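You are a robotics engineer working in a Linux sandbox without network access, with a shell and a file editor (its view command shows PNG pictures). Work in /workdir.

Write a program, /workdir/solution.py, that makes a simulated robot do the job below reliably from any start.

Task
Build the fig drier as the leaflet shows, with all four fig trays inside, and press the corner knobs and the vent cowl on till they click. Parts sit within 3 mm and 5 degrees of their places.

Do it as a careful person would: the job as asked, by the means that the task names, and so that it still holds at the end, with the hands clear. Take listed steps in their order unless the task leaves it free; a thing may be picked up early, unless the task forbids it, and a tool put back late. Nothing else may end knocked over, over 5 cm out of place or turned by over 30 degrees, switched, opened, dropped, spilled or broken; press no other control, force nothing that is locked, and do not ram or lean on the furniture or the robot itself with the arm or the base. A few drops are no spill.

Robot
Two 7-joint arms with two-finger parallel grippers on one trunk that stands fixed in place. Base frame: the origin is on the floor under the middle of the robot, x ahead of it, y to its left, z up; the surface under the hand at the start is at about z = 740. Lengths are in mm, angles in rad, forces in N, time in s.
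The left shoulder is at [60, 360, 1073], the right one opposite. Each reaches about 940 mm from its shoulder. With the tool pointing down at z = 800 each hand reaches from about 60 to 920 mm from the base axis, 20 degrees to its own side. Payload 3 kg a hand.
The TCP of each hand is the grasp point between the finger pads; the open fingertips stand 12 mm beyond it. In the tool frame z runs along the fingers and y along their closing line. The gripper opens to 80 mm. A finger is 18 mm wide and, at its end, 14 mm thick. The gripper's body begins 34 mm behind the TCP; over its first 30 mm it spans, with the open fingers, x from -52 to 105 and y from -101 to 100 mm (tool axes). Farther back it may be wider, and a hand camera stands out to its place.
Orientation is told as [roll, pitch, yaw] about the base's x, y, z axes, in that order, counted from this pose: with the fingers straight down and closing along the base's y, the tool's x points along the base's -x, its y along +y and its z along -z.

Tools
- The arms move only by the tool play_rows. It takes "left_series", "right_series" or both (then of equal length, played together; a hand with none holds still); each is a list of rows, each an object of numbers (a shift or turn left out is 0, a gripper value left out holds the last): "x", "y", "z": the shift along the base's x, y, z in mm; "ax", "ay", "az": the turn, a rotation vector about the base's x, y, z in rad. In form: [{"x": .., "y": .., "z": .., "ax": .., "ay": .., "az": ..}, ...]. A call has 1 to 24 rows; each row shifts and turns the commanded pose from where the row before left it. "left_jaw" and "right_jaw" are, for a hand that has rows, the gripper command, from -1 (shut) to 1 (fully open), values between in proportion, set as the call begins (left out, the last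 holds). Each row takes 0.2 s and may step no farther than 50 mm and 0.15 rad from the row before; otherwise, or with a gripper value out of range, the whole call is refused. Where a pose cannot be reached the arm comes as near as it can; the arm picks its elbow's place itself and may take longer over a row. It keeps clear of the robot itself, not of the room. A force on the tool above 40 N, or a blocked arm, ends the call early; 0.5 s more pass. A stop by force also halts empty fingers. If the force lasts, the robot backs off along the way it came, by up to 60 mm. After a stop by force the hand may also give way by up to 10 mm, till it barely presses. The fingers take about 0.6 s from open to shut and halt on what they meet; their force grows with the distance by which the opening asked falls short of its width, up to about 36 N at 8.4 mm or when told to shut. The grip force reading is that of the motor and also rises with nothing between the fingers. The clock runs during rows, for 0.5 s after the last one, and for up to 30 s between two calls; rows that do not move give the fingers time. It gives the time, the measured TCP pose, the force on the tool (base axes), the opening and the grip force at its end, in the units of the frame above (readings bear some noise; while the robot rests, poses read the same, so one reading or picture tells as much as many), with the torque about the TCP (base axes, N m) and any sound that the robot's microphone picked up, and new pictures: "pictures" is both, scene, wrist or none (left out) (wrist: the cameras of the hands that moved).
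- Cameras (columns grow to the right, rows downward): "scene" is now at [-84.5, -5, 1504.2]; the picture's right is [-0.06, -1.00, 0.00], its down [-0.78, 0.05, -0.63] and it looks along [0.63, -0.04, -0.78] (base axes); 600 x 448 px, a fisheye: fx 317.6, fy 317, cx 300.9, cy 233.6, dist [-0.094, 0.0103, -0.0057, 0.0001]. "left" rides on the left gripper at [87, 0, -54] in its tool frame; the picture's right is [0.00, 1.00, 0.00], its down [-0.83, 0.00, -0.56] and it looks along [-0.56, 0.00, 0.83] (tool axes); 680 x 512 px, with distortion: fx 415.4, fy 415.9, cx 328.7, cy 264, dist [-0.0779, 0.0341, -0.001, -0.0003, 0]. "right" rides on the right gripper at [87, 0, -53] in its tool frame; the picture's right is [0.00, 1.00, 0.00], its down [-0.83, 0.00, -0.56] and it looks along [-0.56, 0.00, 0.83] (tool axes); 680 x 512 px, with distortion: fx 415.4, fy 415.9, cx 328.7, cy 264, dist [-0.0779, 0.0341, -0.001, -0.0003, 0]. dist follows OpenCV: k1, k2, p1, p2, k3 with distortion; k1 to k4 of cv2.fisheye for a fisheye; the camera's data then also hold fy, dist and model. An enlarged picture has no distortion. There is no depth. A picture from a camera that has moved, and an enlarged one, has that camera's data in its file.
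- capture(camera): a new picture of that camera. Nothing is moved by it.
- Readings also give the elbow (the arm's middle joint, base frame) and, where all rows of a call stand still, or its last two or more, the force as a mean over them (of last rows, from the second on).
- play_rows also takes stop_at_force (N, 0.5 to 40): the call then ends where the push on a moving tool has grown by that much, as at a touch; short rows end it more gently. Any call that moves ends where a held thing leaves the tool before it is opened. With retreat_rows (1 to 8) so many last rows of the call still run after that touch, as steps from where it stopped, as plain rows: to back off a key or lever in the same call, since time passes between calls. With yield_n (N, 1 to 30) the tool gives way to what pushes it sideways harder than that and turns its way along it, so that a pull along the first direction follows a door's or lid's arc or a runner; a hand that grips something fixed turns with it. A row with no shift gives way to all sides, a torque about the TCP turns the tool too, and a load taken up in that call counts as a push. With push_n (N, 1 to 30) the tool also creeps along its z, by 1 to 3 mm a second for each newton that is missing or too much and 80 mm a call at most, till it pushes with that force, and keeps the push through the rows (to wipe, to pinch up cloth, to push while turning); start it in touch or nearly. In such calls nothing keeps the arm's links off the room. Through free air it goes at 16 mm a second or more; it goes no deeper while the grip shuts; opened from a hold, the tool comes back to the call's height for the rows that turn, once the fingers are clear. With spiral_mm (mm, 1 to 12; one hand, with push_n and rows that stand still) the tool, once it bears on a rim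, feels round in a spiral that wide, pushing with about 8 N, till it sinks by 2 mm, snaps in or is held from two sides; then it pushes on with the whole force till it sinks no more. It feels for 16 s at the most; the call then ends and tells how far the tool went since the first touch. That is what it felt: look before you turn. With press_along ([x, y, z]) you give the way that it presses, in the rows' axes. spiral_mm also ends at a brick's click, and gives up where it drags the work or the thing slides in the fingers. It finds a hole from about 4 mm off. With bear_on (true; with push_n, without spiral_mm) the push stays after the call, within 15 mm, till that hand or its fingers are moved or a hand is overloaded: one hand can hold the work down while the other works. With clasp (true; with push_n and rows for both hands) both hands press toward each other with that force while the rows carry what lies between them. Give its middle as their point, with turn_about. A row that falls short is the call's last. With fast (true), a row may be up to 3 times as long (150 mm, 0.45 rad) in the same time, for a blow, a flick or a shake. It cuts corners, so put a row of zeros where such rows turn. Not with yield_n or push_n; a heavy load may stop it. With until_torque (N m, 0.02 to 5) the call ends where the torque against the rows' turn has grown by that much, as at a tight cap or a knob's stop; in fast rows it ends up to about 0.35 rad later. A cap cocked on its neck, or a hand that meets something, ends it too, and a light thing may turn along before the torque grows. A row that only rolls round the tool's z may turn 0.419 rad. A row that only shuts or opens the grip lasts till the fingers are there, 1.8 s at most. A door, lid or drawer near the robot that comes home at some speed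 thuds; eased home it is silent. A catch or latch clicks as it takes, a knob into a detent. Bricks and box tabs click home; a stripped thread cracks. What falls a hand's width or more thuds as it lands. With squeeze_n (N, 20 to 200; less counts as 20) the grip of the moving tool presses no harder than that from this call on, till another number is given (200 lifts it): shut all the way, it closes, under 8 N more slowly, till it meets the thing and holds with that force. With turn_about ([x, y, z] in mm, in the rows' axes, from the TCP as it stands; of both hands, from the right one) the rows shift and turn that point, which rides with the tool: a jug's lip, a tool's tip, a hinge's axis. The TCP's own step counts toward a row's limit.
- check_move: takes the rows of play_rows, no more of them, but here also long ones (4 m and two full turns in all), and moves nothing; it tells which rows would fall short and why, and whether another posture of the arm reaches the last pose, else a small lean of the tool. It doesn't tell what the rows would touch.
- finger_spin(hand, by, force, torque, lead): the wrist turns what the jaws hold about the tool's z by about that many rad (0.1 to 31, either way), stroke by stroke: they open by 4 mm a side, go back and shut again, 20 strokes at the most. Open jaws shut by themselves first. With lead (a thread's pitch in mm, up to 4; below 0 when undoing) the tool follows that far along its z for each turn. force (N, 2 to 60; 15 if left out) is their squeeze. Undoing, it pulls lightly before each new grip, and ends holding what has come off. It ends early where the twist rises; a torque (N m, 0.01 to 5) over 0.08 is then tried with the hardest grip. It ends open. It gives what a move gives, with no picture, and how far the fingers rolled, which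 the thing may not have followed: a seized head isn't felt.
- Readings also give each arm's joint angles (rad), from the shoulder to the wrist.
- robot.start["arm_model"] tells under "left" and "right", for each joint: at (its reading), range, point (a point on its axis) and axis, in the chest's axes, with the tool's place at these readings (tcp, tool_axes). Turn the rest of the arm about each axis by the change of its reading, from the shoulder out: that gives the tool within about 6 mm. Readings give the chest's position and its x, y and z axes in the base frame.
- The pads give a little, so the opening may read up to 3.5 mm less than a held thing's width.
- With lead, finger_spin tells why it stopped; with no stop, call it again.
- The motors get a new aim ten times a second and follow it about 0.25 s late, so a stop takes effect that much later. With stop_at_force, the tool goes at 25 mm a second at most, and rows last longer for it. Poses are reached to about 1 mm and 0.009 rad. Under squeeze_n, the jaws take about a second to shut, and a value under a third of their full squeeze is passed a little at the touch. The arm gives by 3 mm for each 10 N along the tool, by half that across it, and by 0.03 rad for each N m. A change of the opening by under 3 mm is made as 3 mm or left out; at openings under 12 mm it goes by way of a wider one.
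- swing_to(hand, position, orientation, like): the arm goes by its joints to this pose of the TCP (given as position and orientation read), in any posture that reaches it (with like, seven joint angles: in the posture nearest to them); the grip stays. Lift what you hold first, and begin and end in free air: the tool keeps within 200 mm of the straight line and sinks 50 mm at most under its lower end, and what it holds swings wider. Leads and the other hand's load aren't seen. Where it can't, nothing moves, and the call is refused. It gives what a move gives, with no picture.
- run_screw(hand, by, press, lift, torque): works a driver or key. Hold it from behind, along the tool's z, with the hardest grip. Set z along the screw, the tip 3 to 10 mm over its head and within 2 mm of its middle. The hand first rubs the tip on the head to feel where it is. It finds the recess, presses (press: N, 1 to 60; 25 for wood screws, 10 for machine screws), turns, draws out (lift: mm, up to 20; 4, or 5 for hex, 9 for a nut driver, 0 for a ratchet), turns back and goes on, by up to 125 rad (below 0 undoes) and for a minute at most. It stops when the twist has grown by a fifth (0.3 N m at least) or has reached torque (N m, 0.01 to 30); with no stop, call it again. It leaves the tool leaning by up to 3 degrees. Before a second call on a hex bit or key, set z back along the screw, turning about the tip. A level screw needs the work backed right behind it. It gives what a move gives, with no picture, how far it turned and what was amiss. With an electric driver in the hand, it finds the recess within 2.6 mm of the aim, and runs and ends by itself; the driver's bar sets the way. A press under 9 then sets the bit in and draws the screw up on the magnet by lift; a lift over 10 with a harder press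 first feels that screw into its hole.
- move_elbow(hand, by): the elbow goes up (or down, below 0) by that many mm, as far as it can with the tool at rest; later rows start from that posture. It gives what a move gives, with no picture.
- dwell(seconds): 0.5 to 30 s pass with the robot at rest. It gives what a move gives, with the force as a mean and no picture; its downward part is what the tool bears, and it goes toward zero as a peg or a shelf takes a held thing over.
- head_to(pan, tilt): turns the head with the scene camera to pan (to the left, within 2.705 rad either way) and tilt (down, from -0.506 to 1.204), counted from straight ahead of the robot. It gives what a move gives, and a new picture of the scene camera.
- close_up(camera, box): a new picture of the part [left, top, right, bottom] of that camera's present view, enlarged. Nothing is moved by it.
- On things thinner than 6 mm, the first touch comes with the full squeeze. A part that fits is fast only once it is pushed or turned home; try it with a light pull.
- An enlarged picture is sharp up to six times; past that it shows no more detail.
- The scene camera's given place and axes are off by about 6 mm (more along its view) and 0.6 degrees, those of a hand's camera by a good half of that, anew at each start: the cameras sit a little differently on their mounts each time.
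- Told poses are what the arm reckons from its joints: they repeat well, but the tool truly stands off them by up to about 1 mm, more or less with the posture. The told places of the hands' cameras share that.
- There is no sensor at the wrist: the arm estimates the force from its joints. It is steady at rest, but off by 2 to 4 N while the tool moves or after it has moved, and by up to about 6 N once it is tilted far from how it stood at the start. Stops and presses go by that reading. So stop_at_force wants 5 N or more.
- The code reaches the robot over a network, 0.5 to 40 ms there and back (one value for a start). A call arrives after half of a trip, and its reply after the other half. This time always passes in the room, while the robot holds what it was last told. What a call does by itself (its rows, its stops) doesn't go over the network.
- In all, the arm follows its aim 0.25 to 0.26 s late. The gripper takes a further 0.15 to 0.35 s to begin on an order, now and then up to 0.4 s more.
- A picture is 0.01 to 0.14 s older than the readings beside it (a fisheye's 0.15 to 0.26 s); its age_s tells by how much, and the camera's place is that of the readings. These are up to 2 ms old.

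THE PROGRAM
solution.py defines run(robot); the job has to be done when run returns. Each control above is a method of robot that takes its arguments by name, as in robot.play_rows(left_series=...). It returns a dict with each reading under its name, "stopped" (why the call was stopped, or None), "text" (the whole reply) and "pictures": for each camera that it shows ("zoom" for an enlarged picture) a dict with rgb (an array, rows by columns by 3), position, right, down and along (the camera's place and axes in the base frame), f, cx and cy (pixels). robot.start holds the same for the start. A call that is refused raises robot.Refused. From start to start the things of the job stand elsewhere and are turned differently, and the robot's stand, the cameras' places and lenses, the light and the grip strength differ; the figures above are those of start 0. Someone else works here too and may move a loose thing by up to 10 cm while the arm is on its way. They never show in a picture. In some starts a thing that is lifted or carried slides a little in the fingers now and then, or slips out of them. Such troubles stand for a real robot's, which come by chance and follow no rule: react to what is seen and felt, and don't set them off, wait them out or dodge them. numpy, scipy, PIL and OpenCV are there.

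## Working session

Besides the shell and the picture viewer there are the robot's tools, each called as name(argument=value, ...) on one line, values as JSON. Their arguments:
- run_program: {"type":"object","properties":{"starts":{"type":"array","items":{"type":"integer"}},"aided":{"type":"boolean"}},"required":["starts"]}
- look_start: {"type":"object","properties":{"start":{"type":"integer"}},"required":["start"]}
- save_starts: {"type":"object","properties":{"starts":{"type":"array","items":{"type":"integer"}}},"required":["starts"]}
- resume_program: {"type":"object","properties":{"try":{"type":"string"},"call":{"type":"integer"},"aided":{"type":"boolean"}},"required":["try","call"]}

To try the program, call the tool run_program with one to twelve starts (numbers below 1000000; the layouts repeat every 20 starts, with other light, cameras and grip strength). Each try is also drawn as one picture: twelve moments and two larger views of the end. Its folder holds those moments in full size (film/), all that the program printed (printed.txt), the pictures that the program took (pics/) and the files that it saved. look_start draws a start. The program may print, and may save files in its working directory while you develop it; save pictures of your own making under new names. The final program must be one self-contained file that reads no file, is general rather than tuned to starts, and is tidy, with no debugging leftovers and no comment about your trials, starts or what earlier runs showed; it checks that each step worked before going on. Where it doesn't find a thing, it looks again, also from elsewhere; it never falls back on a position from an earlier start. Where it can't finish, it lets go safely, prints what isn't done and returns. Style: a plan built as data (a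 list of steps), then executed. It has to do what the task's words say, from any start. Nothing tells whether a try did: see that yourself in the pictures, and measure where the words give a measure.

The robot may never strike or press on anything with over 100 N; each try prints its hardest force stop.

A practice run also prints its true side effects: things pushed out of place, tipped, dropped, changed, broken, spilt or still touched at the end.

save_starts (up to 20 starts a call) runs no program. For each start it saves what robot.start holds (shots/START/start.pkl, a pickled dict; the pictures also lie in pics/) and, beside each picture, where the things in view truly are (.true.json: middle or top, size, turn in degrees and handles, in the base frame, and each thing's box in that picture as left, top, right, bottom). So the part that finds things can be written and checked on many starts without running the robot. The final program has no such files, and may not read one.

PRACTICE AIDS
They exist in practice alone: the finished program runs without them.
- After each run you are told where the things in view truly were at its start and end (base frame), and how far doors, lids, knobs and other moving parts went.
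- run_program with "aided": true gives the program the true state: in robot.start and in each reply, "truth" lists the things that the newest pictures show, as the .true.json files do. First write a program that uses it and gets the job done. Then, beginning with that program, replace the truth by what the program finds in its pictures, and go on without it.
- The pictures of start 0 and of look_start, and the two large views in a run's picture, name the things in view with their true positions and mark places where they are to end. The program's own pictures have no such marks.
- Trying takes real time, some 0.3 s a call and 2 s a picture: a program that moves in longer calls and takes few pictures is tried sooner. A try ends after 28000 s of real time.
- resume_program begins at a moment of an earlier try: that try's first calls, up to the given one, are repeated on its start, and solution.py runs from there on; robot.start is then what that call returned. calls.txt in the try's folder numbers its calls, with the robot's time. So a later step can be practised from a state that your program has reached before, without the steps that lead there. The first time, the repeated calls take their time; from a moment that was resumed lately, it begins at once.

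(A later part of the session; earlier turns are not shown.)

```bash
cd /workdir && cat src/10_geometry.py src/20_shapes.py src/30_vision.py
```

```text
"""Builds the fig drier as its leaflet shows. Lengths are in mm, angles in rad."""
import itertools
import math
from dataclasses import dataclass, field
from functools import cached_property, lru_cache

import cv2
import numpy as np
from scipy import ndimage
from scipy.optimize import least_squares
from scipy.spatial.transform import Rotation

# ---------------------------------------------------------------- poses

IDENTITY = np.eye(4)
UP = np.array([0.0, 0.0, 1.0])
QUARTER = math.pi / 2


def motion(step):
    """The pose of a shift and a rotation vector."""
    result = np.eye(4)
    result[:3, :3] = Rotation.from_rotvec(step[3:6]).as_matrix()
    result[:3, 3] = step[:3]
    return result


def step_of(pose):
    """The shift and the rotation vector of a pose."""
    return np.r_[pose[:3, 3], Rotation.from_matrix(pose[:3, :3]).as_rotvec()]


def at(x=0.0, y=0.0, z=0.0, yaw=0.0):
    cos, sin = math.cos(yaw), math.sin(yaw)
    return np.array([[cos, -sin, 0.0, x], [sin, cos, 0.0, y], [0.0, 0.0, 1.0, z], [0.0, 0.0, 0.0, 1.0]])


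def pitched(angle):
    return motion([0.0, 0.0, 0.0, 0.0, angle, 0.0])


def rolled(angle):
    return motion([0.0, 0.0, 0.0, angle, 0.0, 0.0])


def raised(pose, height):
    return at(z=height) @ pose


def backed(pose, distance):
    """The pose shifted along its own z."""
    return pose @ at(z=distance)


def inverse(pose):
    return np.linalg.inv(pose)


def moved(pose, points):
    return np.asarray(points, float) @ pose[:3, :3].T + pose[:3, 3]


def yaw_of(pose):
    """The turn about z that is left when the pose is set upright the shortest way."""
    return math.atan2(pose[1, 0] - pose[0, 1], pose[0, 0] + pose[1, 1])


def tilt_of(pose):
    return math.acos(max(-1.0, min(1.0, pose[2, 2])))


def upright(pose, z=None):
    return at(pose[0, 3], pose[1, 3], pose[2, 3] if z is None else z, yaw_of(pose))


def wrapped(angle, period=2 * math.pi):
    return (angle + period / 2) % period - period / 2


def apart(one, other):
    """The level distance between two poses."""
    return float(np.linalg.norm(one[:2, 3] - other[:2, 3]))


def misfit_of(pose, goal):
    """The distance and the angle between two poses."""
    step = step_of(inverse(goal) @ pose)
    return np.linalg.norm(step.reshape(2, 3), axis=1)


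def turns(count):
    return np.arange(count) * 2 * math.pi / count


def circle(radius, z, count=8):
    return [(radius * math.cos(turn), radius * math.sin(turn), z) for turn in turns(count)]


def both(*values):
    """Every combination of signs of the values."""
    return list(itertools.product(*[(value, -value) for value in values]))


# ---------------------------------------------------------------- shapes


def box(x0, x1, y0, y1, z0, z1):
    return np.sort([[x0, y0, z0], [x1, y1, z1]], axis=0).astype(float)


class Shape:
    """Boxes, upright rods (x, y, z0, z1, radius), level rings (x, y, z, radius) and edgeless meshes."""

    def __init__(self, boxes=(), rods=(), rings=(), meshes=(), step=4.0):
        self.boxes, self.rods = [*boxes, *meshes], list(rods)
        points, ways = [np.zeros((0, 3))], [np.zeros((0, 3))]
        for low, high in boxes:
            for axis in range(3):
                length = high[axis] - low[axis]
                count = int(max(3, length / step)) if length > 3 else 0
                for u, v in itertools.product((low, high), repeat=2):
                    line = np.zeros((count, 3))
                    line[:, axis] = np.linspace(low[axis], high[axis], count + 2)[1:-1]
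                    line[:, axis - 1], line[:, axis - 2] = u[axis - 1], v[axis - 2]
                    points.append(line)
                    ways.append(np.tile(np.eye(3)[axis], (count, 1)))
        for x, y, z, radius in rings:
            turn = turns(int(max(20, 2.5 * radius)))
            points.append([x, y, z] + radius * np.c_[np.cos(turn), np.sin(turn), 0 * turn])
            ways.append(np.c_[-np.sin(turn), np.cos(turn), 0 * turn])
        self.points, self.ways = np.vstack(points), np.vstack(ways)

    @staticmethod
    def joined(members, edgeless=()):
        """One shape of several (shape, pose), each turned by whole quarters at most."""
        whole = Shape()
        for shape, pose in (*members, *edgeless):
            whole.boxes += [np.sort(moved(pose, corners), axis=0) for corners in shape.boxes]
        for shape, pose in members:
            whole.rods += [(*moved(pose, (x, y, z0)), z1 + pose[2, 3], radius) for x, y, z0, z1, radius in shape.rods]
            whole.points = np.vstack([whole.points, moved(pose, shape.points)])
            whole.ways = np.vstack([whole.ways, shape.ways @ pose[:3, :3].T])
        return whole

    @cached_property
    def skin(self):
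        """Points all over the surface."""
        points = [np.zeros((0, 3))]
        for low, high in self.boxes:
            grid = np.array(list(itertools.product(*map(np.linspace, low, high, 2 + (high - low).astype(int) // 8))))
            points.append(grid[((grid == low) | (grid == high)).any(1)])
        for x, y, z0, z1, radius in self.rods:
            points += [np.add(circle(share * radius, z, 16), (x, y, 0))
                       for share, z in ((0.5, z0), (1, z0), (1, (z0 + z1) / 2), (1, z1), (0.5, z1))]
        return np.vstack(points)

    @cached_property
    def bounds(self):
        return np.array([self.skin.min(0), self.skin.max(0)])

    def lowest(self, pose):
        return float((self.skin @ pose[2, :3]).min() + pose[2, 3])

    def gap(self, points):
        """How far the nearest of the points lies outside the shape's level outline."""
        return float((np.abs(points[..., :2]) - np.abs(self.bounds[:, :2]).max(0)).max(-1).min())

    def spans(self, origins, rays, margin):
        """For each box and rod, after how many of their lengths the rays enter it and leave it."""
        origins, rays = np.atleast_2d(origins).T.copy(), np.atleast_2d(rays).T.copy()
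        rays[np.abs(rays) < 1e-6] = 1e-6
        for low, high in self.boxes:
            a, b = (low[:, None] - margin - origins) / rays, (high[:, None] + margin - origins) / rays
            yield np.minimum(a, b).max(0), np.maximum(a, b).min(0)
        for x, y, z0, z1, radius in self.rods:
            offset = origins[:2] - [[x], [y]]
            square = (rays[:2] ** 2).sum(0)
            middle = -(rays[:2] * offset).sum(0) / square
            half = np.sqrt(np.maximum(middle ** 2 - ((offset ** 2).sum(0) - (radius + margin) ** 2) / square, 0))
            a, b = (z0 - margin - origins[2]) / rays[2], (z1 + margin - origins[2]) / rays[2]
            yield np.maximum(middle - half, np.minimum(a, b)), np.minimum(middle + half, np.maximum(a, b))

    def depth(self, eye, points, margin=-0.03):
        """The share of the way from the eye to each point after which the shape is met (all in its own frame)."""
        nearest = np.full(len(points), np.inf)
        for enter, leave in self.spans(eye, points - eye, margin):
            nearest = np.where((enter < leave) & (leave > 0), np.minimum(nearest, enter), nearest)
        return nearest

    def escape(self, pose, way, points, margin):
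        """How far the shape has to go that way from a pose until it is past all of the points."""
        back = inverse(pose)
        return max(float(leave[enter < leave].max(initial=0.0))
                   for enter, leave in self.spans(moved(back, points), -back[:3, :3] @ way, margin))

    def edges(self, eye):
        """Points on the edges that show from the eye, and the edges' directions there."""
        points, ways = [self.points], [self.ways]
        for x, y, z0, z1, radius in self.rods:
            distance = math.hypot(eye[0] - x, eye[1] - y)
            if distance > 1.5 * radius and z1 - z0 > 5:
                heights = np.linspace(z0, z1, 10)[1:-1]
                for side in (1, -1):
                    turn = math.atan2(eye[1] - y, eye[0] - x) + side * math.acos(radius / distance)
                    points.append([(x + radius * math.cos(turn), y + radius * math.sin(turn), z) for z in heights])
                    ways.append(np.tile([0.0, 0.0, 1.0], (len(heights), 1)))
        points, ways = np.vstack(points), np.vstack(ways)
        shown = self.depth(eye, points) >= 1
        return points[shown], ways[shown]


# Every part has its origin in the middle of the face that it stands on. The drier is as wide as
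# the base's x and opens along its y. A side frame's x points into the drier.
POST_X, POST_Y = 84.0, 68.0
GROOVE_Y = 67.1
RUNNER_TOPS = (16.0, 48.0, 80.0, 112.0)
BASE_HEIGHT, FRAME_HEIGHT, SCREEN_HEIGHT, TRAY_HEIGHT, ROOF_HEIGHT = 18.0, 141.7, 140.0, 18.0, 8.0
PEG_BELOW, PEG_ABOVE = 14.0, 18.2
TRAY_DEPTH, TRAY_WALL = 121.0, 7.0
COLLAR_TOP, SPIGOT = 24.0, 10.0
FIGS = [(0.0, 0.0)] + [(x, y) for x in (42.0, -42.0) for y in (34.0, 0.0, -34.0)]

BASE = Shape(boxes=[box(-108, 108, -90, 90, 0, BASE_HEIGHT), box(-60, 60, -52, 52, 17, 18.4)],
             rings=[(x, y, BASE_HEIGHT, 4.85) for x, y in both(POST_X, POST_Y)])
FRAME = Shape(
    boxes=[box(-8, 8, -56, 56, 128, FRAME_HEIGHT)]
    + [box(x0, x1, side * y0, side * y1, 0, FRAME_HEIGHT) for side in (1, -1)
       for x0, x1, y0, y1 in ((-8, 6, 56, 80), (6, 12, 56, 62.4), (6, 12, 71.8, 80))]
    + [box(12, 21, -60, 60, top - 6, top - 0.2) for top in RUNNER_TOPS]
    + [box(-2, 12, -56, 56, top - 6, top + 5.6) for top in RUNNER_TOPS],
    rods=[(0, y, z0, z1, 4.5) for y in (POST_Y, -POST_Y)
          for z0, z1 in ((FRAME_HEIGHT, FRAME_HEIGHT + PEG_ABOVE - 3), (3 - PEG_BELOW, 0))],
    rings=[(0, y, FRAME_HEIGHT + PEG_ABOVE, 2.95) for y in (POST_Y, -POST_Y)],
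    meshes=[box(-3, -2, -56, 56, 0, 128)], step=5.0)
SCREEN = Shape(boxes=[box(-4, 4, side * 64, side * 77, 0, SCREEN_HEIGHT) for side in (1, -1)]
               + [box(-4, 4, -64, 64, z, z + 13) for z in (0, SCREEN_HEIGHT - 13)],
               meshes=[box(-0.5, 0.5, -64, 64, 13, SCREEN_HEIGHT - 13)], step=3.0)
TRAY = Shape(boxes=[box(side * 63, side * 70, -60.5, 60.5, 0, TRAY_HEIGHT) for side in (1, -1)]
             + [box(-63, 63, side * 53.5, side * 60.5, 0, TRAY_HEIGHT) for side in (1, -1)],
             rings=[(x, y, 15.6, 16.0) for x, y in FIGS], meshes=[box(-63, 63, -53.5, 53.5, 0, 1)])
ROOF = Shape(boxes=[box(-100, 100, -83, 83, 0, ROOF_HEIGHT)], rods=[(0, 0, ROOF_HEIGHT, COLLAR_TOP, 18.0)],
             rings=[(x, y, ROOF_HEIGHT, 5.25) for x, y in both(POST_X, POST_Y)]
             + [(0, 0, COLLAR_TOP, 18.0), (0, 0, COLLAR_TOP, 13.0)])
KNOB = Shape(rods=[(0, 0, 0, 16, 11.0), (0, 0, 16, 20, 6.4)],
             rings=[(0, 0, 0, 11.0), (0, 0, 0, 4.85), (0, 0, 16, 11.0), (0, 0, 20, 6.5)])
COWL = Shape(rods=[(0, 0, 0, 10, 12.0), (0, 0, 10, 23.4, 17.5), (0, 0, 23.4, 26.7, 21.0), (0, 0, 31, 35, 3.0)],
             rings=[(0, 0, 0, 12.0), (0, 0, 10, 17.5), (0, 0, 23.4, 21.0), (0, 0, 26.7, 21.0)])
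RACK = Shape(boxes=[box(-105, 101, -89, 89, 0, 22)])
FRAMES_IN_RACK = (at(-85.5, 0, 22), at(75.5, 0, 22, math.pi))
SCREENS_IN_RACK = (at(-25, 0, 5), at(25, 0, 5))
FULL_RACK = Shape.joined([(RACK, IDENTITY)] + [(FRAME, pose) for pose in FRAMES_IN_RACK]
                         + [(SCREEN, pose) for pose in SCREENS_IN_RACK])
WHOLE_DRIER = Shape(meshes=[box(-104, 104, -87, 87, 0, 188)])
TABLE = Shape(boxes=[box(0, 700, -650, 650, -30, 0)], step=8.0)
FINGERTIP = 12.0    # beyond the grasp point
FINGER_BACK = 53.0  # from the grasp point to the back of a fully open finger


@lru_cache(maxsize=None)
def hand_shape(opening):
    """The gripper about its grasp point: z is up the fingers, y across them, the camera is at -x."""
    fingers = [box(-half, half, side * opening / 2, side * (opening / 2 + thickness), z0, z1) for side in (1, -1)
               for half, thickness, z0, z1 in ((9, 14, -FINGERTIP, 2), (10, 20, 2, 14), (11, 26, 14, 34))]
    return Shape(meshes=fingers + [box(-32, 32, -101, 101, 34, 100), box(-105, 52, -17, 17, 36, 80),
                                   box(-48, 48, -48, 48, 100, 260), box(-35, 35, -88, 0, 95, 140)])


# ---------------------------------------------------------------- pictures


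class View:
    """A picture with its camera; mount_error corrects the camera's told pose, hands are (shape, pose) in its way."""

    def __init__(self, picture, mount_error=IDENTITY, hands=()):
        self.picture, self.hands, self.told = picture, list(hands), np.eye(4)
        axes = np.column_stack([picture[name] for name in ("right", "down", "along")])
        self.told[:3, :3] = Rotation.from_matrix(axes).as_matrix()
        self.told[:3, 3] = picture["position"]
        self.pose = self.told @ mount_error
        self.focal = np.array([picture["f"], picture.get("fy", picture["f"])], float)
        self.centre = np.array([picture["cx"], picture["cy"]], float)
        self.lens = picture.get("model")
        self.distortion = picture.get("dist")
        self.image = cv2.GaussianBlur(np.asarray(picture["rgb"], np.float32), (0, 0), 0.7)
        self.root = np.sqrt(self.image)
        self.size = np.array(self.image.shape[1::-1])
        self.blurred = {}

    @cached_property
    def tones(self):
        return tones(self.image)

    def edges(self, blur):
        """For eight directions, at half the size, how much an edge across that direction stands out nearby."""
        blur = max(1, round(blur / 2))
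        if blur not in self.blurred:
            slopes = np.stack([cv2.Sobel(self.root, -1, *order, scale=0.25) for order in ((1, 0), (0, 1))], -1)
            maps = np.array([cv2.pyrDown(np.minimum(np.linalg.norm(slopes @ way, axis=2), 1))
                             for way in np.float32(circle(1, 0, 16))[:8, :2]])
            self.blurred[blur] = np.array([cv2.GaussianBlur(edge, (0, 0), blur - 0.5) - cv2.blur(edge, (6 * blur + 3,) * 2)
                                           for edge in maps - np.roll(maps, 4, 0)])
        return self.blurred[blur]

    def depth(self, blockers, points, margin):
        """The share of the way to each point after which one of the blockers or hands is met."""
        ends = np.vstack([self.pose[:3, 3], points])
        nearest = np.full(len(points), np.inf)
        for shape, pose in (*self.hands, *blockers):
            local = moved(inverse(pose), ends)
            nearest = np.minimum(nearest, shape.depth(local[0], local[1:], margin))
        return nearest

    def pixels(self, points, pose=IDENTITY):
        """Where points, given in the frame of pose, show in the picture."""
        local = moved(inverse(self.pose) @ pose, points)
        flat = local[..., :2] / np.maximum(local[..., 2:], 1e-3)
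        square = (flat ** 2).sum(-1, keepdims=True)
        if self.lens == "fisheye":
            radius = np.sqrt(square) + 1e-9
            angle = np.arctan(radius)
            flat = flat * angle * np.polyval([*self.distortion[::-1], 1], angle ** 2) / radius
        elif self.distortion is not None:
            k1, k2, p1, p2, k3 = self.distortion
            square = np.minimum(square, 2.0)
            x, y = np.clip(flat[..., :1], -2, 2), np.clip(flat[..., 1:], -2, 2)
            flat = flat * np.polyval([k3, k2, k1, 1], square) + np.concatenate(
                [2 * p1 * x * y + p2 * (square + 2 * x * x), p1 * (square + 2 * y * y) + 2 * p2 * x * y], -1)
        return flat * self.focal + self.centre

    def inside(self, pixels, border=3):
        return ((pixels > border) & (pixels < self.size - 1 - border)).all(-1)

    def box_around(self, points):
        """The part of the picture that holds these points, as far as they are in it."""
        pixels = np.clip(self.pixels(points), 0, self.size - 1)
        half = np.clip(1.1 * (np.ptp(pixels, axis=0) / self.size).max(), 0.17, 1.0) * (self.size - 1) / 2
        middle = np.clip((pixels.min(0) + pixels.max(0)) / 2, half, self.size - 1 - half)
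        return [int(value) for value in (*(middle - half + 0.5), *(middle + half + 0.5))]

    def sample(self, pixels):
        pixels = np.clip(pixels, -1e4, 1e4).astype(np.float32)
        return cv2.remap(self.root, pixels[..., 0], pixels[..., 1], cv2.INTER_LINEAR, borderMode=cv2.BORDER_REPLICATE)


class Trace:
    """The edges of a shape in a view, each matched to the picture's nearest clear edge."""

    def __init__(self, view, shape, pose, blockers, reach):
        points, ways = shape.edges(moved(inverse(pose), view.pose[:3, 3]))
        keep = view.inside(view.pixels(points, pose)) & (view.depth(blockers, moved(pose, points), 0.5 * reach) >= 1)
        points, ways = points[keep], ways[keep]
        self.view, self.points = view, points
        self.pixels = view.pixels(points, pose)
        along = view.pixels(points + 0.01 * ways, pose) - self.pixels
        along /= np.linalg.norm(along, axis=1, keepdims=True) + 1e-12
        self.across = np.c_[-along[:, 1], along[:, 0]]
        self.scale = view.focal[0] / np.maximum(moved(inverse(view.pose) @ pose, points)[:, 2], 1.0)
        self.reach = np.maximum(2.0, reach * self.scale)
        self.offset, self.strength = self.match(along) if len(points) else (np.zeros(0), np.zeros(0))

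    def match(self, along):
        steps = np.arange(-2 * math.ceil(self.reach.max()) - 4, 2 * math.ceil(self.reach.max()) + 5) / 2
        line = self.pixels[:, None] + steps[None, :, None] * self.across[:, None]
        profile = sum(self.view.sample(line + side * along[:, None]) for side in (-2, 0, 2)) / 3
        slope = np.linalg.norm(profile[:, 4:] - profile[:, :-4], axis=2)
        left, middle, right = slope[:, :-2], slope[:, 1:-1], slope[:, 2:]
        steps = steps[3:-3]
        share = steps / self.reach[:, None]
        merit = middle * (middle >= left) * (middle >= right) * (np.abs(share) <= 1) * np.exp(-share ** 2)
        best = (np.arange(len(merit)), merit.argmax(1))
        bend = np.minimum(left[best] - 2 * middle[best] + right[best], -1e-6)
        offset = steps[best[1]] + 0.25 * np.clip((left[best] - right[best]) / bend, -2, 2)
        return offset, np.minimum(middle[best] * (merit[best] > 0), 1.0)

    def shift(self, pose):
        """How far each edge point moves across its edge when the shape takes this pose."""
        return ((self.view.pixels(self.points, pose) - self.pixels) * self.across).sum(1)

    def agreement(self):
        """For each edge point, how clearly the picture has an edge just there (0 to 1)."""
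        return self.strength * (np.abs(self.offset) < np.maximum(0.8, 0.3 * self.scale))


COARSE = (4.0, 3.0, 2.0, 1.5, 1.0, 0.6, 0.6)
FINE = (1.5, 1.0, 0.6, 0.6)


def agreement_of(traces):
    """The share of the traces' edges that the pictures bear out."""
    values = np.concatenate([trace.agreement() for trace in traces])
    return float(values.mean()) if len(values) >= 8 else 0.0


def adjust(sights, place, spread, reaches=COARSE, start=None):
    """Finds the unknowns for which the shapes' edges lie on those in the pictures.

    sights: (view, shape, blockers) each; place(unknowns) gives a pose for each sight; spread is how
    far from zero each unknown is expected. Returns the unknowns and a trace for each sight.
    """
    spread = np.asarray(spread, float)
    unknowns = np.zeros(len(spread)) if start is None else np.array(start, float)
    for reach in reaches:
        traces = [Trace(view, shape, pose, blockers, reach)
                  for (view, shape, blockers), pose in zip(sights, place(unknowns))]
        offset, strength, scale, window = (np.concatenate([getattr(trace, name) for trace in traces])
                                           for name in ("offset", "strength", "scale", "reach"))
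        slopes = np.column_stack([
            np.concatenate([trace.shift(pose) for trace, pose in zip(traces, place(unknowns + step))]) / 1e-3
            for step in 1e-3 * np.diag(spread)])
        trust = strength ** 2 / (1.0 + (0.25 * scale) ** 2)
        change = np.zeros(len(spread))
        for tolerance in (1.0, 1.0, 0.6, 0.6, 0.4, 0.4, 0.4):
            weight = trust / (1 + ((offset - slopes @ change) / (tolerance * window)) ** 2) ** 2
            change = np.linalg.solve(slopes.T @ (slopes * weight[:, None]) + np.eye(len(spread)),
                                     slopes.T @ (weight * offset) - unknowns / spread)
        unknowns = unknowns + change * spread
    return unknowns, traces


def best_of(*fits):
    return max(fits, key=lambda result: result[1])


def fit(views, shape, guess, spread, blockers=(), reaches=COARSE, starts=(None,)):
    """The pose of a shape near a guess, and its agreement; spread is along and about its own axes."""
    sights = [(view, shape, blockers) for view in views]
    found = [adjust(sights, lambda step: [guess @ motion(step)] * len(views), spread, reaches, start)
             for start in starts]
    return best_of(*((guess @ motion(step), agreement_of(traces)) for step, traces in found))


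def scan(views, shape, guess, spread, blockers=(), count=4000):
    """Like fit, for a guess that may be far off: tries many poses against blurred edges and improves the best."""
    random, middle = np.random.default_rng(0), shape.bounds.mean(0)
    pivot, samples = guess @ at(*middle), []
    for trace in (Trace(view, shape, guess, blockers, 1.0) for view in views):
        some = random.permutation(len(trace.points))[:300 if len(views) < 3 else 120]
        ways = np.round(np.arctan2(*trace.across[some].T[::-1]) * 8 / math.pi).astype(int) % 8
        samples += [(trace.view, trace.points[some] - middle, ways, trace.scale.mean())] if len(some) else []

    def merits(steps, blur):
        total = np.zeros(len(steps))
        for view, points, ways, scale in samples:
            places = points @ Rotation.from_rotvec(-steps[:, 3:]).as_matrix() + steps[:, None, :3]
            pixels = np.clip(view.pixels(places, pivot) + 1, 0, view.size - 1).astype(int) // 2
            total += view.edges(blur * scale)[ways, pixels[..., 1], pixels[..., 0]].sum(1)
        return total

    steps = spread * random.normal(size=(count, 6))
    for blur, most in ((3.0, 400), (2.0, 100), (1.0, 20)):
        scores = np.concatenate([merits(some, blur) for some in np.array_split(steps, 1 + len(steps) // 2000)])
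        steps, scores = steps[np.argsort(-scores)[:most]], -np.sort(-scores)[:most]
        stride = np.minimum(spread, 0.7 * blur * np.repeat((1.0, 1 / (shape.bounds[1] - middle).max()), 3))
        for _ in range(12):
            trials = steps + stride * random.normal(size=steps.shape)
            gains = np.maximum(merits(trials, blur) - scores, 0)
            steps, scores = np.where(gains[:, None] > 0, trials, steps), scores + gains
    found = pivot @ motion(steps[scores.argmax()]) @ at(*-middle)
    return fit(views, shape, found, np.minimum(spread, (3, 3, 3, 0.1, 0.1, 0.1)), blockers, COARSE[2:])
```

```bash
cd /workdir && cat src/40_finding.py src/50_kinds.py
```

```text
# ---------------------------------------------------------------- finding parts by their colours


def ramp(value, low, high):
    return np.clip((value - low) / (high - low), 0, 1).astype(np.float32)


def chroma(image, floor):
    """Red over green, green over blue and the brightness, as logarithms."""
    logs = np.log(image + floor)
    return np.dstack([logs[..., 0] - logs[..., 1], logs[..., 1] - logs[..., 2], logs[..., 1]])


def tones(image):
    """For each pixel, how much it has each of the parts' colours, judged against the table's grey."""
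    sample = image[::4, ::4].reshape(-1, 3)
    sample = sample[sample[:, 1] > 0.37 * np.percentile(sample[:, 1], 95)]
    casts, grey = chroma(sample, 6.0)[0, :, :2], np.full(3, 150.0)
    for width in (0.3, 0.15, 0.1):
        near = (np.abs(casts - chroma(grey, 6.0)[0, 0, :2]) < width).all(1)
        if near.sum() > 50:
            grey = np.median(sample[near], 0)
    red, yellow, light = np.moveaxis(chroma(image / grey, 0.08), 2, 0)
    warm = ramp(red + 0.25 * yellow, 0.1, 0.22) * ramp(red, 0.02, 0.1) * ramp(light, -1.8, -1.3)
    maps = {"red": ramp(red, 0.33, 0.48), "warm": warm, "green": ramp(-red, 0.1, 0.22),
            "wood": warm * ramp(-red, -0.6, -0.45), "brown": ramp(red, 0.12, 0.22) * ramp(-light, 0.05, 0.25),
            "dark": ramp(-light, 0.2, 0.7) * (1 - warm), "light": ramp(light, -0.4, -0.1) * (1 - warm),
            "table": ramp(light, -0.6, -0.3) * ramp(-light, -0.32, -0.18) * (1 - warm)}
    maps["metal"] = (1 - maps["table"]) * (1 - warm)
    return {**maps, **{"not " + name: 1 - value for name, value in maps.items()}}


def spread_out(z, *points):
    return [(x, y, z) for point in points for x, y in set(both(*point))]


# Colours that a part shows, and where. The first entry holds however the part is turned.
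# Round parts have their x toward the camera.
BASE_MARKS = [("dark", circle(36, 18, 6)), ("wood", spread_out(18, (70, 0), (0, 62), (100, 0), (0, 82))),
              ("dark", spread_out(18, (54, 46))), ("wood", spread_out(18, (102, 50), (60, 84), (102, 84))),
              ("not wood", spread_out(18, (56, 25), (25, 48)))]
ROOF_MARKS = [("red", circle(55, 8, 6)), ("red", spread_out(8, (94, 77), (94, 30), (40, 77))),
              ("not red", circle(15, 24, 6)), ("not red", spread_out(8, (114, 50), (60, 97)))]
TRAY_MARKS = [("red", circle(6, 15, 4)), ("red", spread_out(15, (42, 0), (42, 34))),
              ("not red", spread_out(15, (0, 34), (21, 17), (21, 40))),
              ("red", spread_out(15, (36, 34), (48, 34), (42, 28), (42, 40))),
              ("wood", spread_out(18, (66.5, 0), (66.5, 40), (0, 57), (40, 57)))]
RACK_MARKS = [("not light", circle(12, 100, 4)), ("green", spread_out(144, (25, 0))),
              ("green", spread_out(144, (25, 40), (25, 72))), ("wood", spread_out(163, (80, 0), (80, 40), (80, 74))),
              ("green", [point for z in (40, 80, 120) for point in spread_out(z, (25, 75))]),
              ("not light", spread_out(18, (100, 84), (50, 84), (0, 84)))]
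KNOB_MARKS = [("brown", [(0, 0, 10)]), ("brown", [(0, 7, 10), (0, -7, 10), (8, 0, 6), (-3, 0, 17)]),
              ("not warm", [(0, 18, 10), (0, -18, 10), (22, 0, 0), (-20, 0, 20)]),
              ("not warm", [(14, 15, 2), (14, -15, 2), (-14, 15, 18), (-14, -15, 18)]),
              ("table", circle(34, 8))]
COWL_MARKS = [("dark", [(17, y, 15) for y in (-8, -4, 0, 4, 8)]), ("light", circle(12, 30, 6)),
              ("table", [(0, 32, 10), (0, -32, 10), (30, 0, 0), (20, 24, 0), (20, -24, 0), (-32, 0, 26)]),
              ("not dark", [(17, y, 15) for y in (-34, -28, 28, 34)]), ("not warm", circle(26, 12))]
LEAST_LIKENESS = 0.15


def likeness(views, marks, spots):
    """How well the views show these marks at each spot (x, y, z, yaw); unseen marks count half."""
    score = np.ones(len(spots))
    for tone, points in marks:
        alive = np.flatnonzero(score > 0.1)
        x, y, z = np.array(points, float).T
        cos, sin = np.cos(spots[alive, 3:]), np.sin(spots[alive, 3:])
        places = spots[alive, None, :3] + np.dstack([cos * x - sin * y, sin * x + cos * y, z + 0 * cos])
        total, seen = np.full(places.shape[:2], 0.005), np.full(places.shape[:2], 0.01)
        for view in views:
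            pixels = view.pixels(places)
            inside = view.inside(pixels)
            total[inside] += view.tones[tone][tuple(pixels[inside].round().astype(int).T[::-1])]
            seen += inside
        score[alive] *= (total / seen).mean(1)
    return score * (score > 0.1)


def search(views, kind, low, high, z, cell=3.0):
    """Poses between two corners at which the views show a kind's colours, each with its score."""
    x, y = (grid.ravel() for grid in np.mgrid[low[0]:high[0]:cell, low[1]:high[1]:cell])
    eye = views[0].pose[:3, 3]
    spots = np.c_[x, y, z + 0 * x, np.arctan2(eye[1] - y, eye[0] - x)]
    spots = spots[np.any([view.inside(view.pixels(spots[:, :3])) for view in views], axis=0)]
    spots = spots[likeness(views, kind.marks[:1], spots) > 0.4]
    if not kind.round:
        spots = np.c_[np.repeat(spots[:, :3], 36, 0), np.tile(turns(36) / 2, len(spots))]
    score = np.concatenate([likeness(views, kind.marks, some) for some in np.array_split(spots, 1 + len(spots) // 50000)])
    found = []
    while len(found) < 12 and score.max(initial=0) > LEAST_LIKENESS:
        best = spots[score.argmax()]
        offsets = np.c_[spots[:, :3] - best[:3], wrapped(spots[:, 3] - best[3], math.pi)]
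        distance = np.linalg.norm(offsets[:, :2], axis=1)
        weight = np.maximum(score - 0.8 * score.max(), 0) * (distance < 15) * (np.abs(offsets[:, 3]) < 0.3)
        found.append((at(*(best + weight @ offsets / weight.sum())), float(score.max())))
        score = score * (distance > kind.spacing)
    return found


# ---------------------------------------------------------------- finding a fallen part, however it lies

CELL = 4.0


def line(start, end, count):
    return list(np.linspace(start, end, count))


def ball(radius, z):
    ways = np.array([way for way in itertools.product((-1, 0, 1), repeat=3) if any(way)])
    return list(radius * ways / np.linalg.norm(ways, axis=1, keepdims=True) + (0, 0, z))


# Colours that fill a part's body, and where.
FRAME_CORE = [("wood", line((2, 68, -8), (2, 68, 152), 12) + line((2, -68, -8), (2, -68, 152), 12)
               + line((0, -48, 135), (0, 48, 135), 7)
               + [point for top in RUNNER_TOPS for point in line((9, -44, top - 2), (9, 44, top - 2), 5)]),
              ("not wood", [(2, y, z) for y in (100, -100) for z in (20, 70, 120)] + [(2, 0, -15), (2, 0, 160)])]
SCREEN_CORE = [("green", [point for y in (70.5, -70.5) for point in line((0, y, 6), (0, y, 134), 10)]
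                + [point for z in (6.5, 133.5) for point in line((0, -57, z), (0, 57, z), 9)])]
TRAY_CORE = [("wood", spread_out(10, (66.5, 0), (66.5, 28), (66.5, 57), (0, 57), (22, 57), (44, 57))),
             ("red", [(x, y, 13) for x, y in FIGS])]
KNOB_CORE = [("brown", ball(6, 10)), ("not brown", ball(24, 10))]
COWL_CORE = [("metal", ball(9, 19)), ("not metal", ball(36, 19))]


def evidence(views, blockers, names, low, high):
    """For each of these colours, a grid between two corners of how well all the views show it in each cell."""
    grid = np.mgrid[tuple(map(slice, low, high, [CELL] * 3))].astype(np.float32)
    points = grid.reshape(3, -1).T
    sums, seen = {name: np.zeros(len(points)) for name in names}, np.zeros(len(points))
    for view in views:
        columns, rows = np.mgrid[1:view.size[0]:3, 1:view.size[1]:3]
        rays = np.c_[(np.c_[columns.ravel(), rows.ravel()] - view.centre) / view.focal, np.ones(rows.size)]
        known = view.depth(blockers, moved(view.pose, rays), 1.0).reshape(rows.shape)
        pixels = view.pixels(points)
        shown = np.flatnonzero(view.inside(pixels))
        column, row = pixels[shown].round().astype(int).T
        behind = known[column // 3, row // 3] - moved(inverse(view.pose), points[shown])[:, 2]
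        for name, total in sums.items():
            value = view.tones[name][row, column] * np.where(np.isfinite(behind), 0.6, 1.0)
            total[shown] += (behind > 0) * np.log((value + 0.1) / 0.5)
        seen[shown] += behind > 0
    return {name: ((0.5 * np.exp(total / len(views)) - 0.1) * np.minimum(seen / 2, 1)).reshape(grid.shape[1:])
            for name, total in sums.items()}


class Hunt:
    """Looks between two corners for poses in which a kind's body fills what has its colours in all the views."""

    def __init__(self, views, blockers, kind, low, high):
        self.kind, self.low, self.random = kind, low, np.random.default_rng(0)
        self.grids = evidence(views, blockers, {name.removeprefix("not ") for name, _ in kind.core}, low, high)
        for grid in self.grids.values():
            grid *= self.is_borne(grid.shape, blockers)

    def is_borne(self, counts, blockers):
        """For each cell, whether it is near enough to the table or to a known part for the body to rest on that."""
        tops, size = np.ones(counts[:2]), np.linalg.norm(np.ptp(self.kind.shape.bounds, axis=0)) / CELL
        for shape, pose in blockers:
            cells = np.clip((moved(pose, shape.skin) - self.low) / CELL, 0, np.subtract(counts, 1)).astype(int)
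            np.maximum.at(tops, (cells[:, 0], cells[:, 1]), cells[:, 2])
        return np.arange(counts[2]) < ndimage.maximum_filter(tops, round(size))[..., None] + size

    def jolted(self, poses, shift, turn):
        steps = self.random.normal(size=(2, len(poses), 3))
        poses = poses.copy()
        poses[:, :3, 3] += shift * steps[0]
        poses[:, :3, :3] = Rotation.from_rotvec(turn * steps[1] * (not self.kind.round)).as_matrix() @ poses[:, :3, :3]
        return poses

    def seeds(self, count=40000):
        """Poses of the body's middle, turned at random, that have one of its points in a likely cell."""
        name, points = self.kind.core[0]
        grid, choice = self.grids[name], self.random.choice
        poses = choice([at(yaw=yaw) @ flip for yaw in turns(24) for flip in self.kind.flips], count)
        poses = self.jolted(poses, 0.0, self.random.uniform(0, 1, (count, 1)) ** 2)
        weights = grid.ravel() ** 4 + 1e-9
        cells = np.transpose(np.unravel_index(choice(grid.size, count, p=weights / weights.sum()), grid.shape))
        offsets = poses[:, :3, :3] @ (choice(points, count) - self.kind.middle)[..., None]
        poses[:, :3, 3] = self.low + CELL * cells - offsets[..., 0]
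        return poses

    def merits(self, grids, poses):
        product = 1.0
        for name, points in self.kind.core:
            places = poses[:, :3, :3] @ (points - self.kind.middle).T + poses[:, :3, 3:] - self.low[:, None]
            values = ndimage.map_coordinates(grids[name.removeprefix("not ")], places.swapaxes(0, 1) / CELL, order=1)
            product = product * (1 - values if name.startswith("not ") else values).mean(1)
        return product

    def climb(self, poses, blur, most):
        """Improves the best few poses, in different places, step by step."""
        grids = {name: ndimage.gaussian_filter(grid, blur) for name, grid in self.grids.items()}
        merits = self.merits(grids, poses)
        order = np.argsort(-merits)
        keep = order[np.sort(np.unique(poses[order, :3, 3] // (CELL * blur), axis=0, return_index=True)[1])[:most]]
        poses, merits = poses[keep], merits[keep]
        for size in np.geomspace(5 * blur, blur, 60):
            trials = self.jolted(poses, size, size / 80)
            gains = self.merits(grids, trials) - merits
            poses, merits = np.where(gains[:, None, None] > 0, trials, poses), merits + np.maximum(gains, 0)
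        return poses, merits

    def guesses(self, count=3):
        """The likeliest poses, each in another place."""
        poses = self.seeds()
        for blur, most in ((1.5, 800), (1.0, 200), (0.5, 60)):
            poses, merits = self.climb(poses, blur, most)
        for _ in range(count):
            if merits.max() > LEAST_LIKENESS:
                best = poses[merits.argmax()]
                merits = merits * (np.linalg.norm(poses[:, :3, 3] - best[:3, 3], axis=1) > 30)
                yield best @ at(*-self.kind.middle)


# ---------------------------------------------------------------- the parts of the kit

CLEAR_SIGHT = 0.42


@dataclass(eq=False)
class Grip:
    """A way to hold a part."""
    pose: np.ndarray          # the hand's, in the part's frame
    width: float              # between the fingers
    opening: int              # of the fingers as they come to it
    seats: bool = False       # whether the part can be built in from it
    pinch: bool = False       # whether just the fingertips get hold
    rough: np.ndarray = None  # how the part lay, if it is only to be set down like that elsewhere
    cost: float = 0.0


@dataclass(eq=False)
class Kind:
    """How a kind of part looks, how it is held and how it goes in."""
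    name: str
    count: int
    shape: Shape
    marks: list = None                           # its colours, if it stands on the table
    core: list = None                            # and those by which it is found when it has fallen
    flips: list = field(default_factory=lambda: [IDENTITY])  # turns that leave the latter much the same
    spins: int = 2                               # in how many turns about its z it is just the same
    spacing: float = 150.0                       # how near two of them can lie
    grips: list = field(default_factory=list)
    play: tuple = (3.0, 0.8, 3.0, 0.02, 0.05, 0.01)  # in the fingers, along and about the hand's axes
    entries: list = field(default_factory=list)  # ways into its seat: its poses, counted from the seat
    hover: np.ndarray = field(default_factory=lambda: at(z=12))  # where it waits, counted from the way's start
    last: np.ndarray = field(default_factory=at)  # its pose as it is let go, counted from the seat
    clear_sight: float = CLEAR_SIGHT             # the least agreement in a hand's camera
    least_agreement: float = 0.25                # and in a search
    least_merit: float = 0.1
    room: float = 10.0                           # that it needs beside the drier to be picked up

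    def __post_init__(self):
        body = Shape(meshes=hand_shape(80).boxes[6:])
        self.grips = [grip for grip in self.grips if not body.escape(grip.pose, grip.pose[:3, 2], self.shape.skin, 3.0)]

    @property
    def round(self):
        return self.spins > 4

    @property
    def middle(self):
        return self.shape.bounds.mean(0)

    @property
    def top(self):
        """The middle of the face by which it is pressed down."""
        return UP * self.shape.skin[np.abs(self.shape.skin[:, :2]).max(1) < 20, 2].max()

    def spun(self, pose):
        return [pose @ at(yaw=turn) for turn in turns(self.spins)]

    def flipped(self, pose):
        """Poses about the same middle that are easily taken for this one."""
        centre = pose @ at(*self.middle)
        centre = at(*centre[:3, 3]) if self.round else centre @ inverse(self.flips[0])
        return [centre @ flip @ at(*-self.middle) for flip in self.flips]


def leaning(grips, seating=0.0):
    """The grips, and the same with the hand leaning about the fingers' closing line, which gives more reach."""
    return grips + [Grip(backed(grip.pose, 6 * size) @ pitched(lean), grip.width, grip.opening,
                         seats=size <= seating, cost=grip.cost + 200 * size)
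                    for size in (0.1, 0.2, 0.3, 0.4, 0.5) for lean in (size, -size) for grip in grips]


def round_grips(height, reach, width):
    """Across the axis at this height, from straight above to straight below."""
    return [Grip(backed(at(z=height) @ pitched(lean), reach + min(3.5, 6 * abs(lean))), width, width + 20,
                 seats=abs(lean) < 0.31, cost=200 * abs(lean)) for lean in 0.15 * np.arange(-20, 22)]


def rail_grips(offsets, height, width, seating=0.0):
    """Across the top rail, from its middle toward the camera's end."""
    return leaning([Grip(at(0, side * offset, height, -side * QUARTER), width, width + 22, seats=True, cost=2 * offset)
                    for offset in offsets for side in (1, -1)], seating)


def side_grips(x, y, width):
    """Across the thickness of an upright side."""
    return [Grip(at(x, side * y, z) @ rolled(-side * QUARTER) @ at(yaw=yaw), width, width + 26, cost=100)
            for z in (40, 70) for side in (1, -1) for yaw in (QUARTER, -QUARTER)]


def pinches(face, x, bars):
    """Across bars (y, z, width, whether upright) from the face toward +x or -x, with the fingertips at x."""
    return [Grip(backed(at(x, y, z) @ pitched(face * QUARTER), FINGERTIP) @ at(yaw=turn + QUARTER * (not standing)),
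                 width, width + 14, pinch=True, cost=200 + 0.3 * math.hypot(y, z - 70))
            for y, z, width, standing in bars for turn in (0, math.pi)]


def straight_entry(height, depth):
    return [[at(z=height + 3), at(z=height - depth)]]


def leaning_entry(side):
    """A screen has no chamfer: one corner dips into its groove, then the edge, then the screen is set upright."""
    return [at(side * across, along, FRAME_HEIGHT - depth) @ motion([0, 0, 0, -rake, side * lean, 0]) @ at(-4 * side, -77)
            for across, along, depth, lean, rake in ((2.0, 75.0, -3.0, 0.2, 0.03), (2.0, 75.0, 2.0, 0.2, 0.03),
                                                     (2.0, 78.2, 2.0, 0.2, 0.03), (2.0, 78.2, 2.0, 0.2, 0.0),
                                                     (4.7, 78.0, 2.5, 0.2, 0.0), (4.7, 77.5, 4.5, 0.1, 0.0),
                                                     (4.2, 77.0, 8.0, 0.0, 0.0))]


def toppled(*tilts):
    return [IDENTITY, pitched(math.pi)] + [at(yaw=yaw) @ pitched(tilt) for tilt in tilts for yaw in turns(10)]


FLAT_FLIPS = [pitched(QUARTER) @ rolled(roll) @ at(yaw=yaw) for roll in turns(4) for yaw in turns(2)]
TRAY_GRIPS = leaning([Grip(at(0, 57, 17, yaw), TRAY_WALL, 28, seats=True) for yaw in (0, math.pi)]
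                     + [Grip(at(66.5, 17, 17, yaw), TRAY_WALL, 20, cost=150) for yaw in (QUARTER, -QUARTER)])
FRAME_GRIPS = (rail_grips((20, 40), 136, 16, 0.4) + side_grips(2, 78, 20)
               + pinches(-1, -3.5, [(y, z, 24, True) for y in (68, -68) for z in (30, 70, 110)] + [(0, 135, 14, False)])
               + pinches(1, 13, [(y, z, 38, False) for y in (0, 35, -35) for z in (29, 61, 93)]))
SCREEN_BARS = [(y, z, 13, True) for y in (70.5, -70.5) for z in (30, 70, 110)] \
    + [(y, z, 13, False) for y in (0, 40, -40) for z in (6.5, 133.5)]
SCREEN_GRIPS = rail_grips((0, 15, 30), 140, 8) + side_grips(0, 77, 8) + pinches(1, 1.5, SCREEN_BARS)
ROUND_PLAY = (1.0, 0.8, 1.5, 0.005, 0.03, 0.005)

BASES = Kind("drier base", 1, BASE, BASE_MARKS, BASE_MARKS[:4])
RACKS = Kind("rack", 1, RACK, RACK_MARKS, least_agreement=0.1, least_merit=0.04)
ROOFS = Kind("drier roof", 1, ROOF, ROOF_MARKS, ROOF_MARKS[:2] + ROOF_MARKS[3:], [IDENTITY, at(yaw=QUARTER)],
             grips=leaning([Grip(at(z=22.5, yaw=yaw), 36, 60, seats=True) for yaw in (0, QUARTER)]),
             play=(1.0, 0.8, 2.0, 0.02, 0.05, 0.05), entries=straight_entry(PEG_ABOVE, 6))
TRAYS = Kind("fig tray", 4, TRAY, TRAY_MARKS, TRAY_CORE, [IDENTITY, at(yaw=QUARTER)], spacing=100, grips=TRAY_GRIPS,
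             play=(3.0, 0.8, 3.0, 0.05, 0.05, 0.02), entries=[[at(y=152, z=4), at(y=112, z=4)]],
             hover=at(y=22, z=12), last=at(y=42))
KNOBS = Kind("corner knob", 4, KNOB, KNOB_MARKS, KNOB_CORE, toppled(QUARTER, 2.45), 24, 24, round_grips(10, 5, 22),
             ROUND_PLAY, straight_entry(PEG_ABOVE - ROOF_HEIGHT, 5), clear_sight=0.3, least_merit=0.2, room=55)
COWLS = Kind("vent cowl", 1, COWL, COWL_MARKS, COWL_CORE, toppled(1.2, 2.7), 24, 40, round_grips(25, 3, 42),
             ROUND_PLAY, straight_entry(SPIGOT, 5), clear_sight=0.3, least_merit=0.12, room=45)
FRAMES = Kind("side frame", 2, FRAME, None, FRAME_CORE, FLAT_FLIPS, 1, grips=FRAME_GRIPS,
              entries=straight_entry(PEG_BELOW, 6))
SCREENS = Kind("fly screen", 2, SCREEN, None, SCREEN_CORE, FLAT_FLIPS[:4:2], grips=SCREEN_GRIPS,
               entries=[leaning_entry(1), leaning_entry(-1)])
ON_TABLE = (ROOFS, BASES, RACKS, TRAYS, KNOBS, COWLS)

# Where the parts belong, in the base's frame; its +y is the front.
EAVES = BASE_HEIGHT + FRAME_HEIGHT
NEAR_SEAT, FAR_SEAT = at(-POST_X, 0, BASE_HEIGHT), at(POST_X, 0, BASE_HEIGHT, math.pi)
BACK_SEAT, FRONT_SEAT = (at(0, y, BASE_HEIGHT, QUARTER) for y in (-GROOVE_Y, GROOVE_Y))
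TRAY_SEATS = [at(z=BASE_HEIGHT + top) for top in RUNNER_TOPS]
ROOF_SEAT = at(z=EAVES)
KNOB_SEATS = [at(x, y, EAVES + ROOF_HEIGHT) for x, y in both(POST_X, POST_Y)]
COWL_SEAT = at(z=EAVES + COLLAR_TOP - SPIGOT)


@dataclass(eq=False)
class Part:
    """A part with its last known pose."""
    kind: Kind
    pose: np.ndarray
    holder: "Part" = None     # the rack or the base that it sits in
    seat: np.ndarray = None   # its pose on that holder
    lost: bool = False        # it is no longer at its pose and has to be looked for
    stray: bool = False       # it was lost and may lie any way up
    doubts: int = 0           # how often it was not to be had at its pose
    clicked: bool = False

    def points(self):
        return moved(self.pose, self.kind.shape.skin)

    def note(self, pose):
        """Notes a new pose, turned as like the old one as the part's symmetry allows."""
        turn = yaw_of(inverse(pose) @ self.pose)
        self.pose = pose @ at(yaw=turn if self.kind.round else turn - wrapped(turn, 2 * math.pi / self.kind.spins))
```

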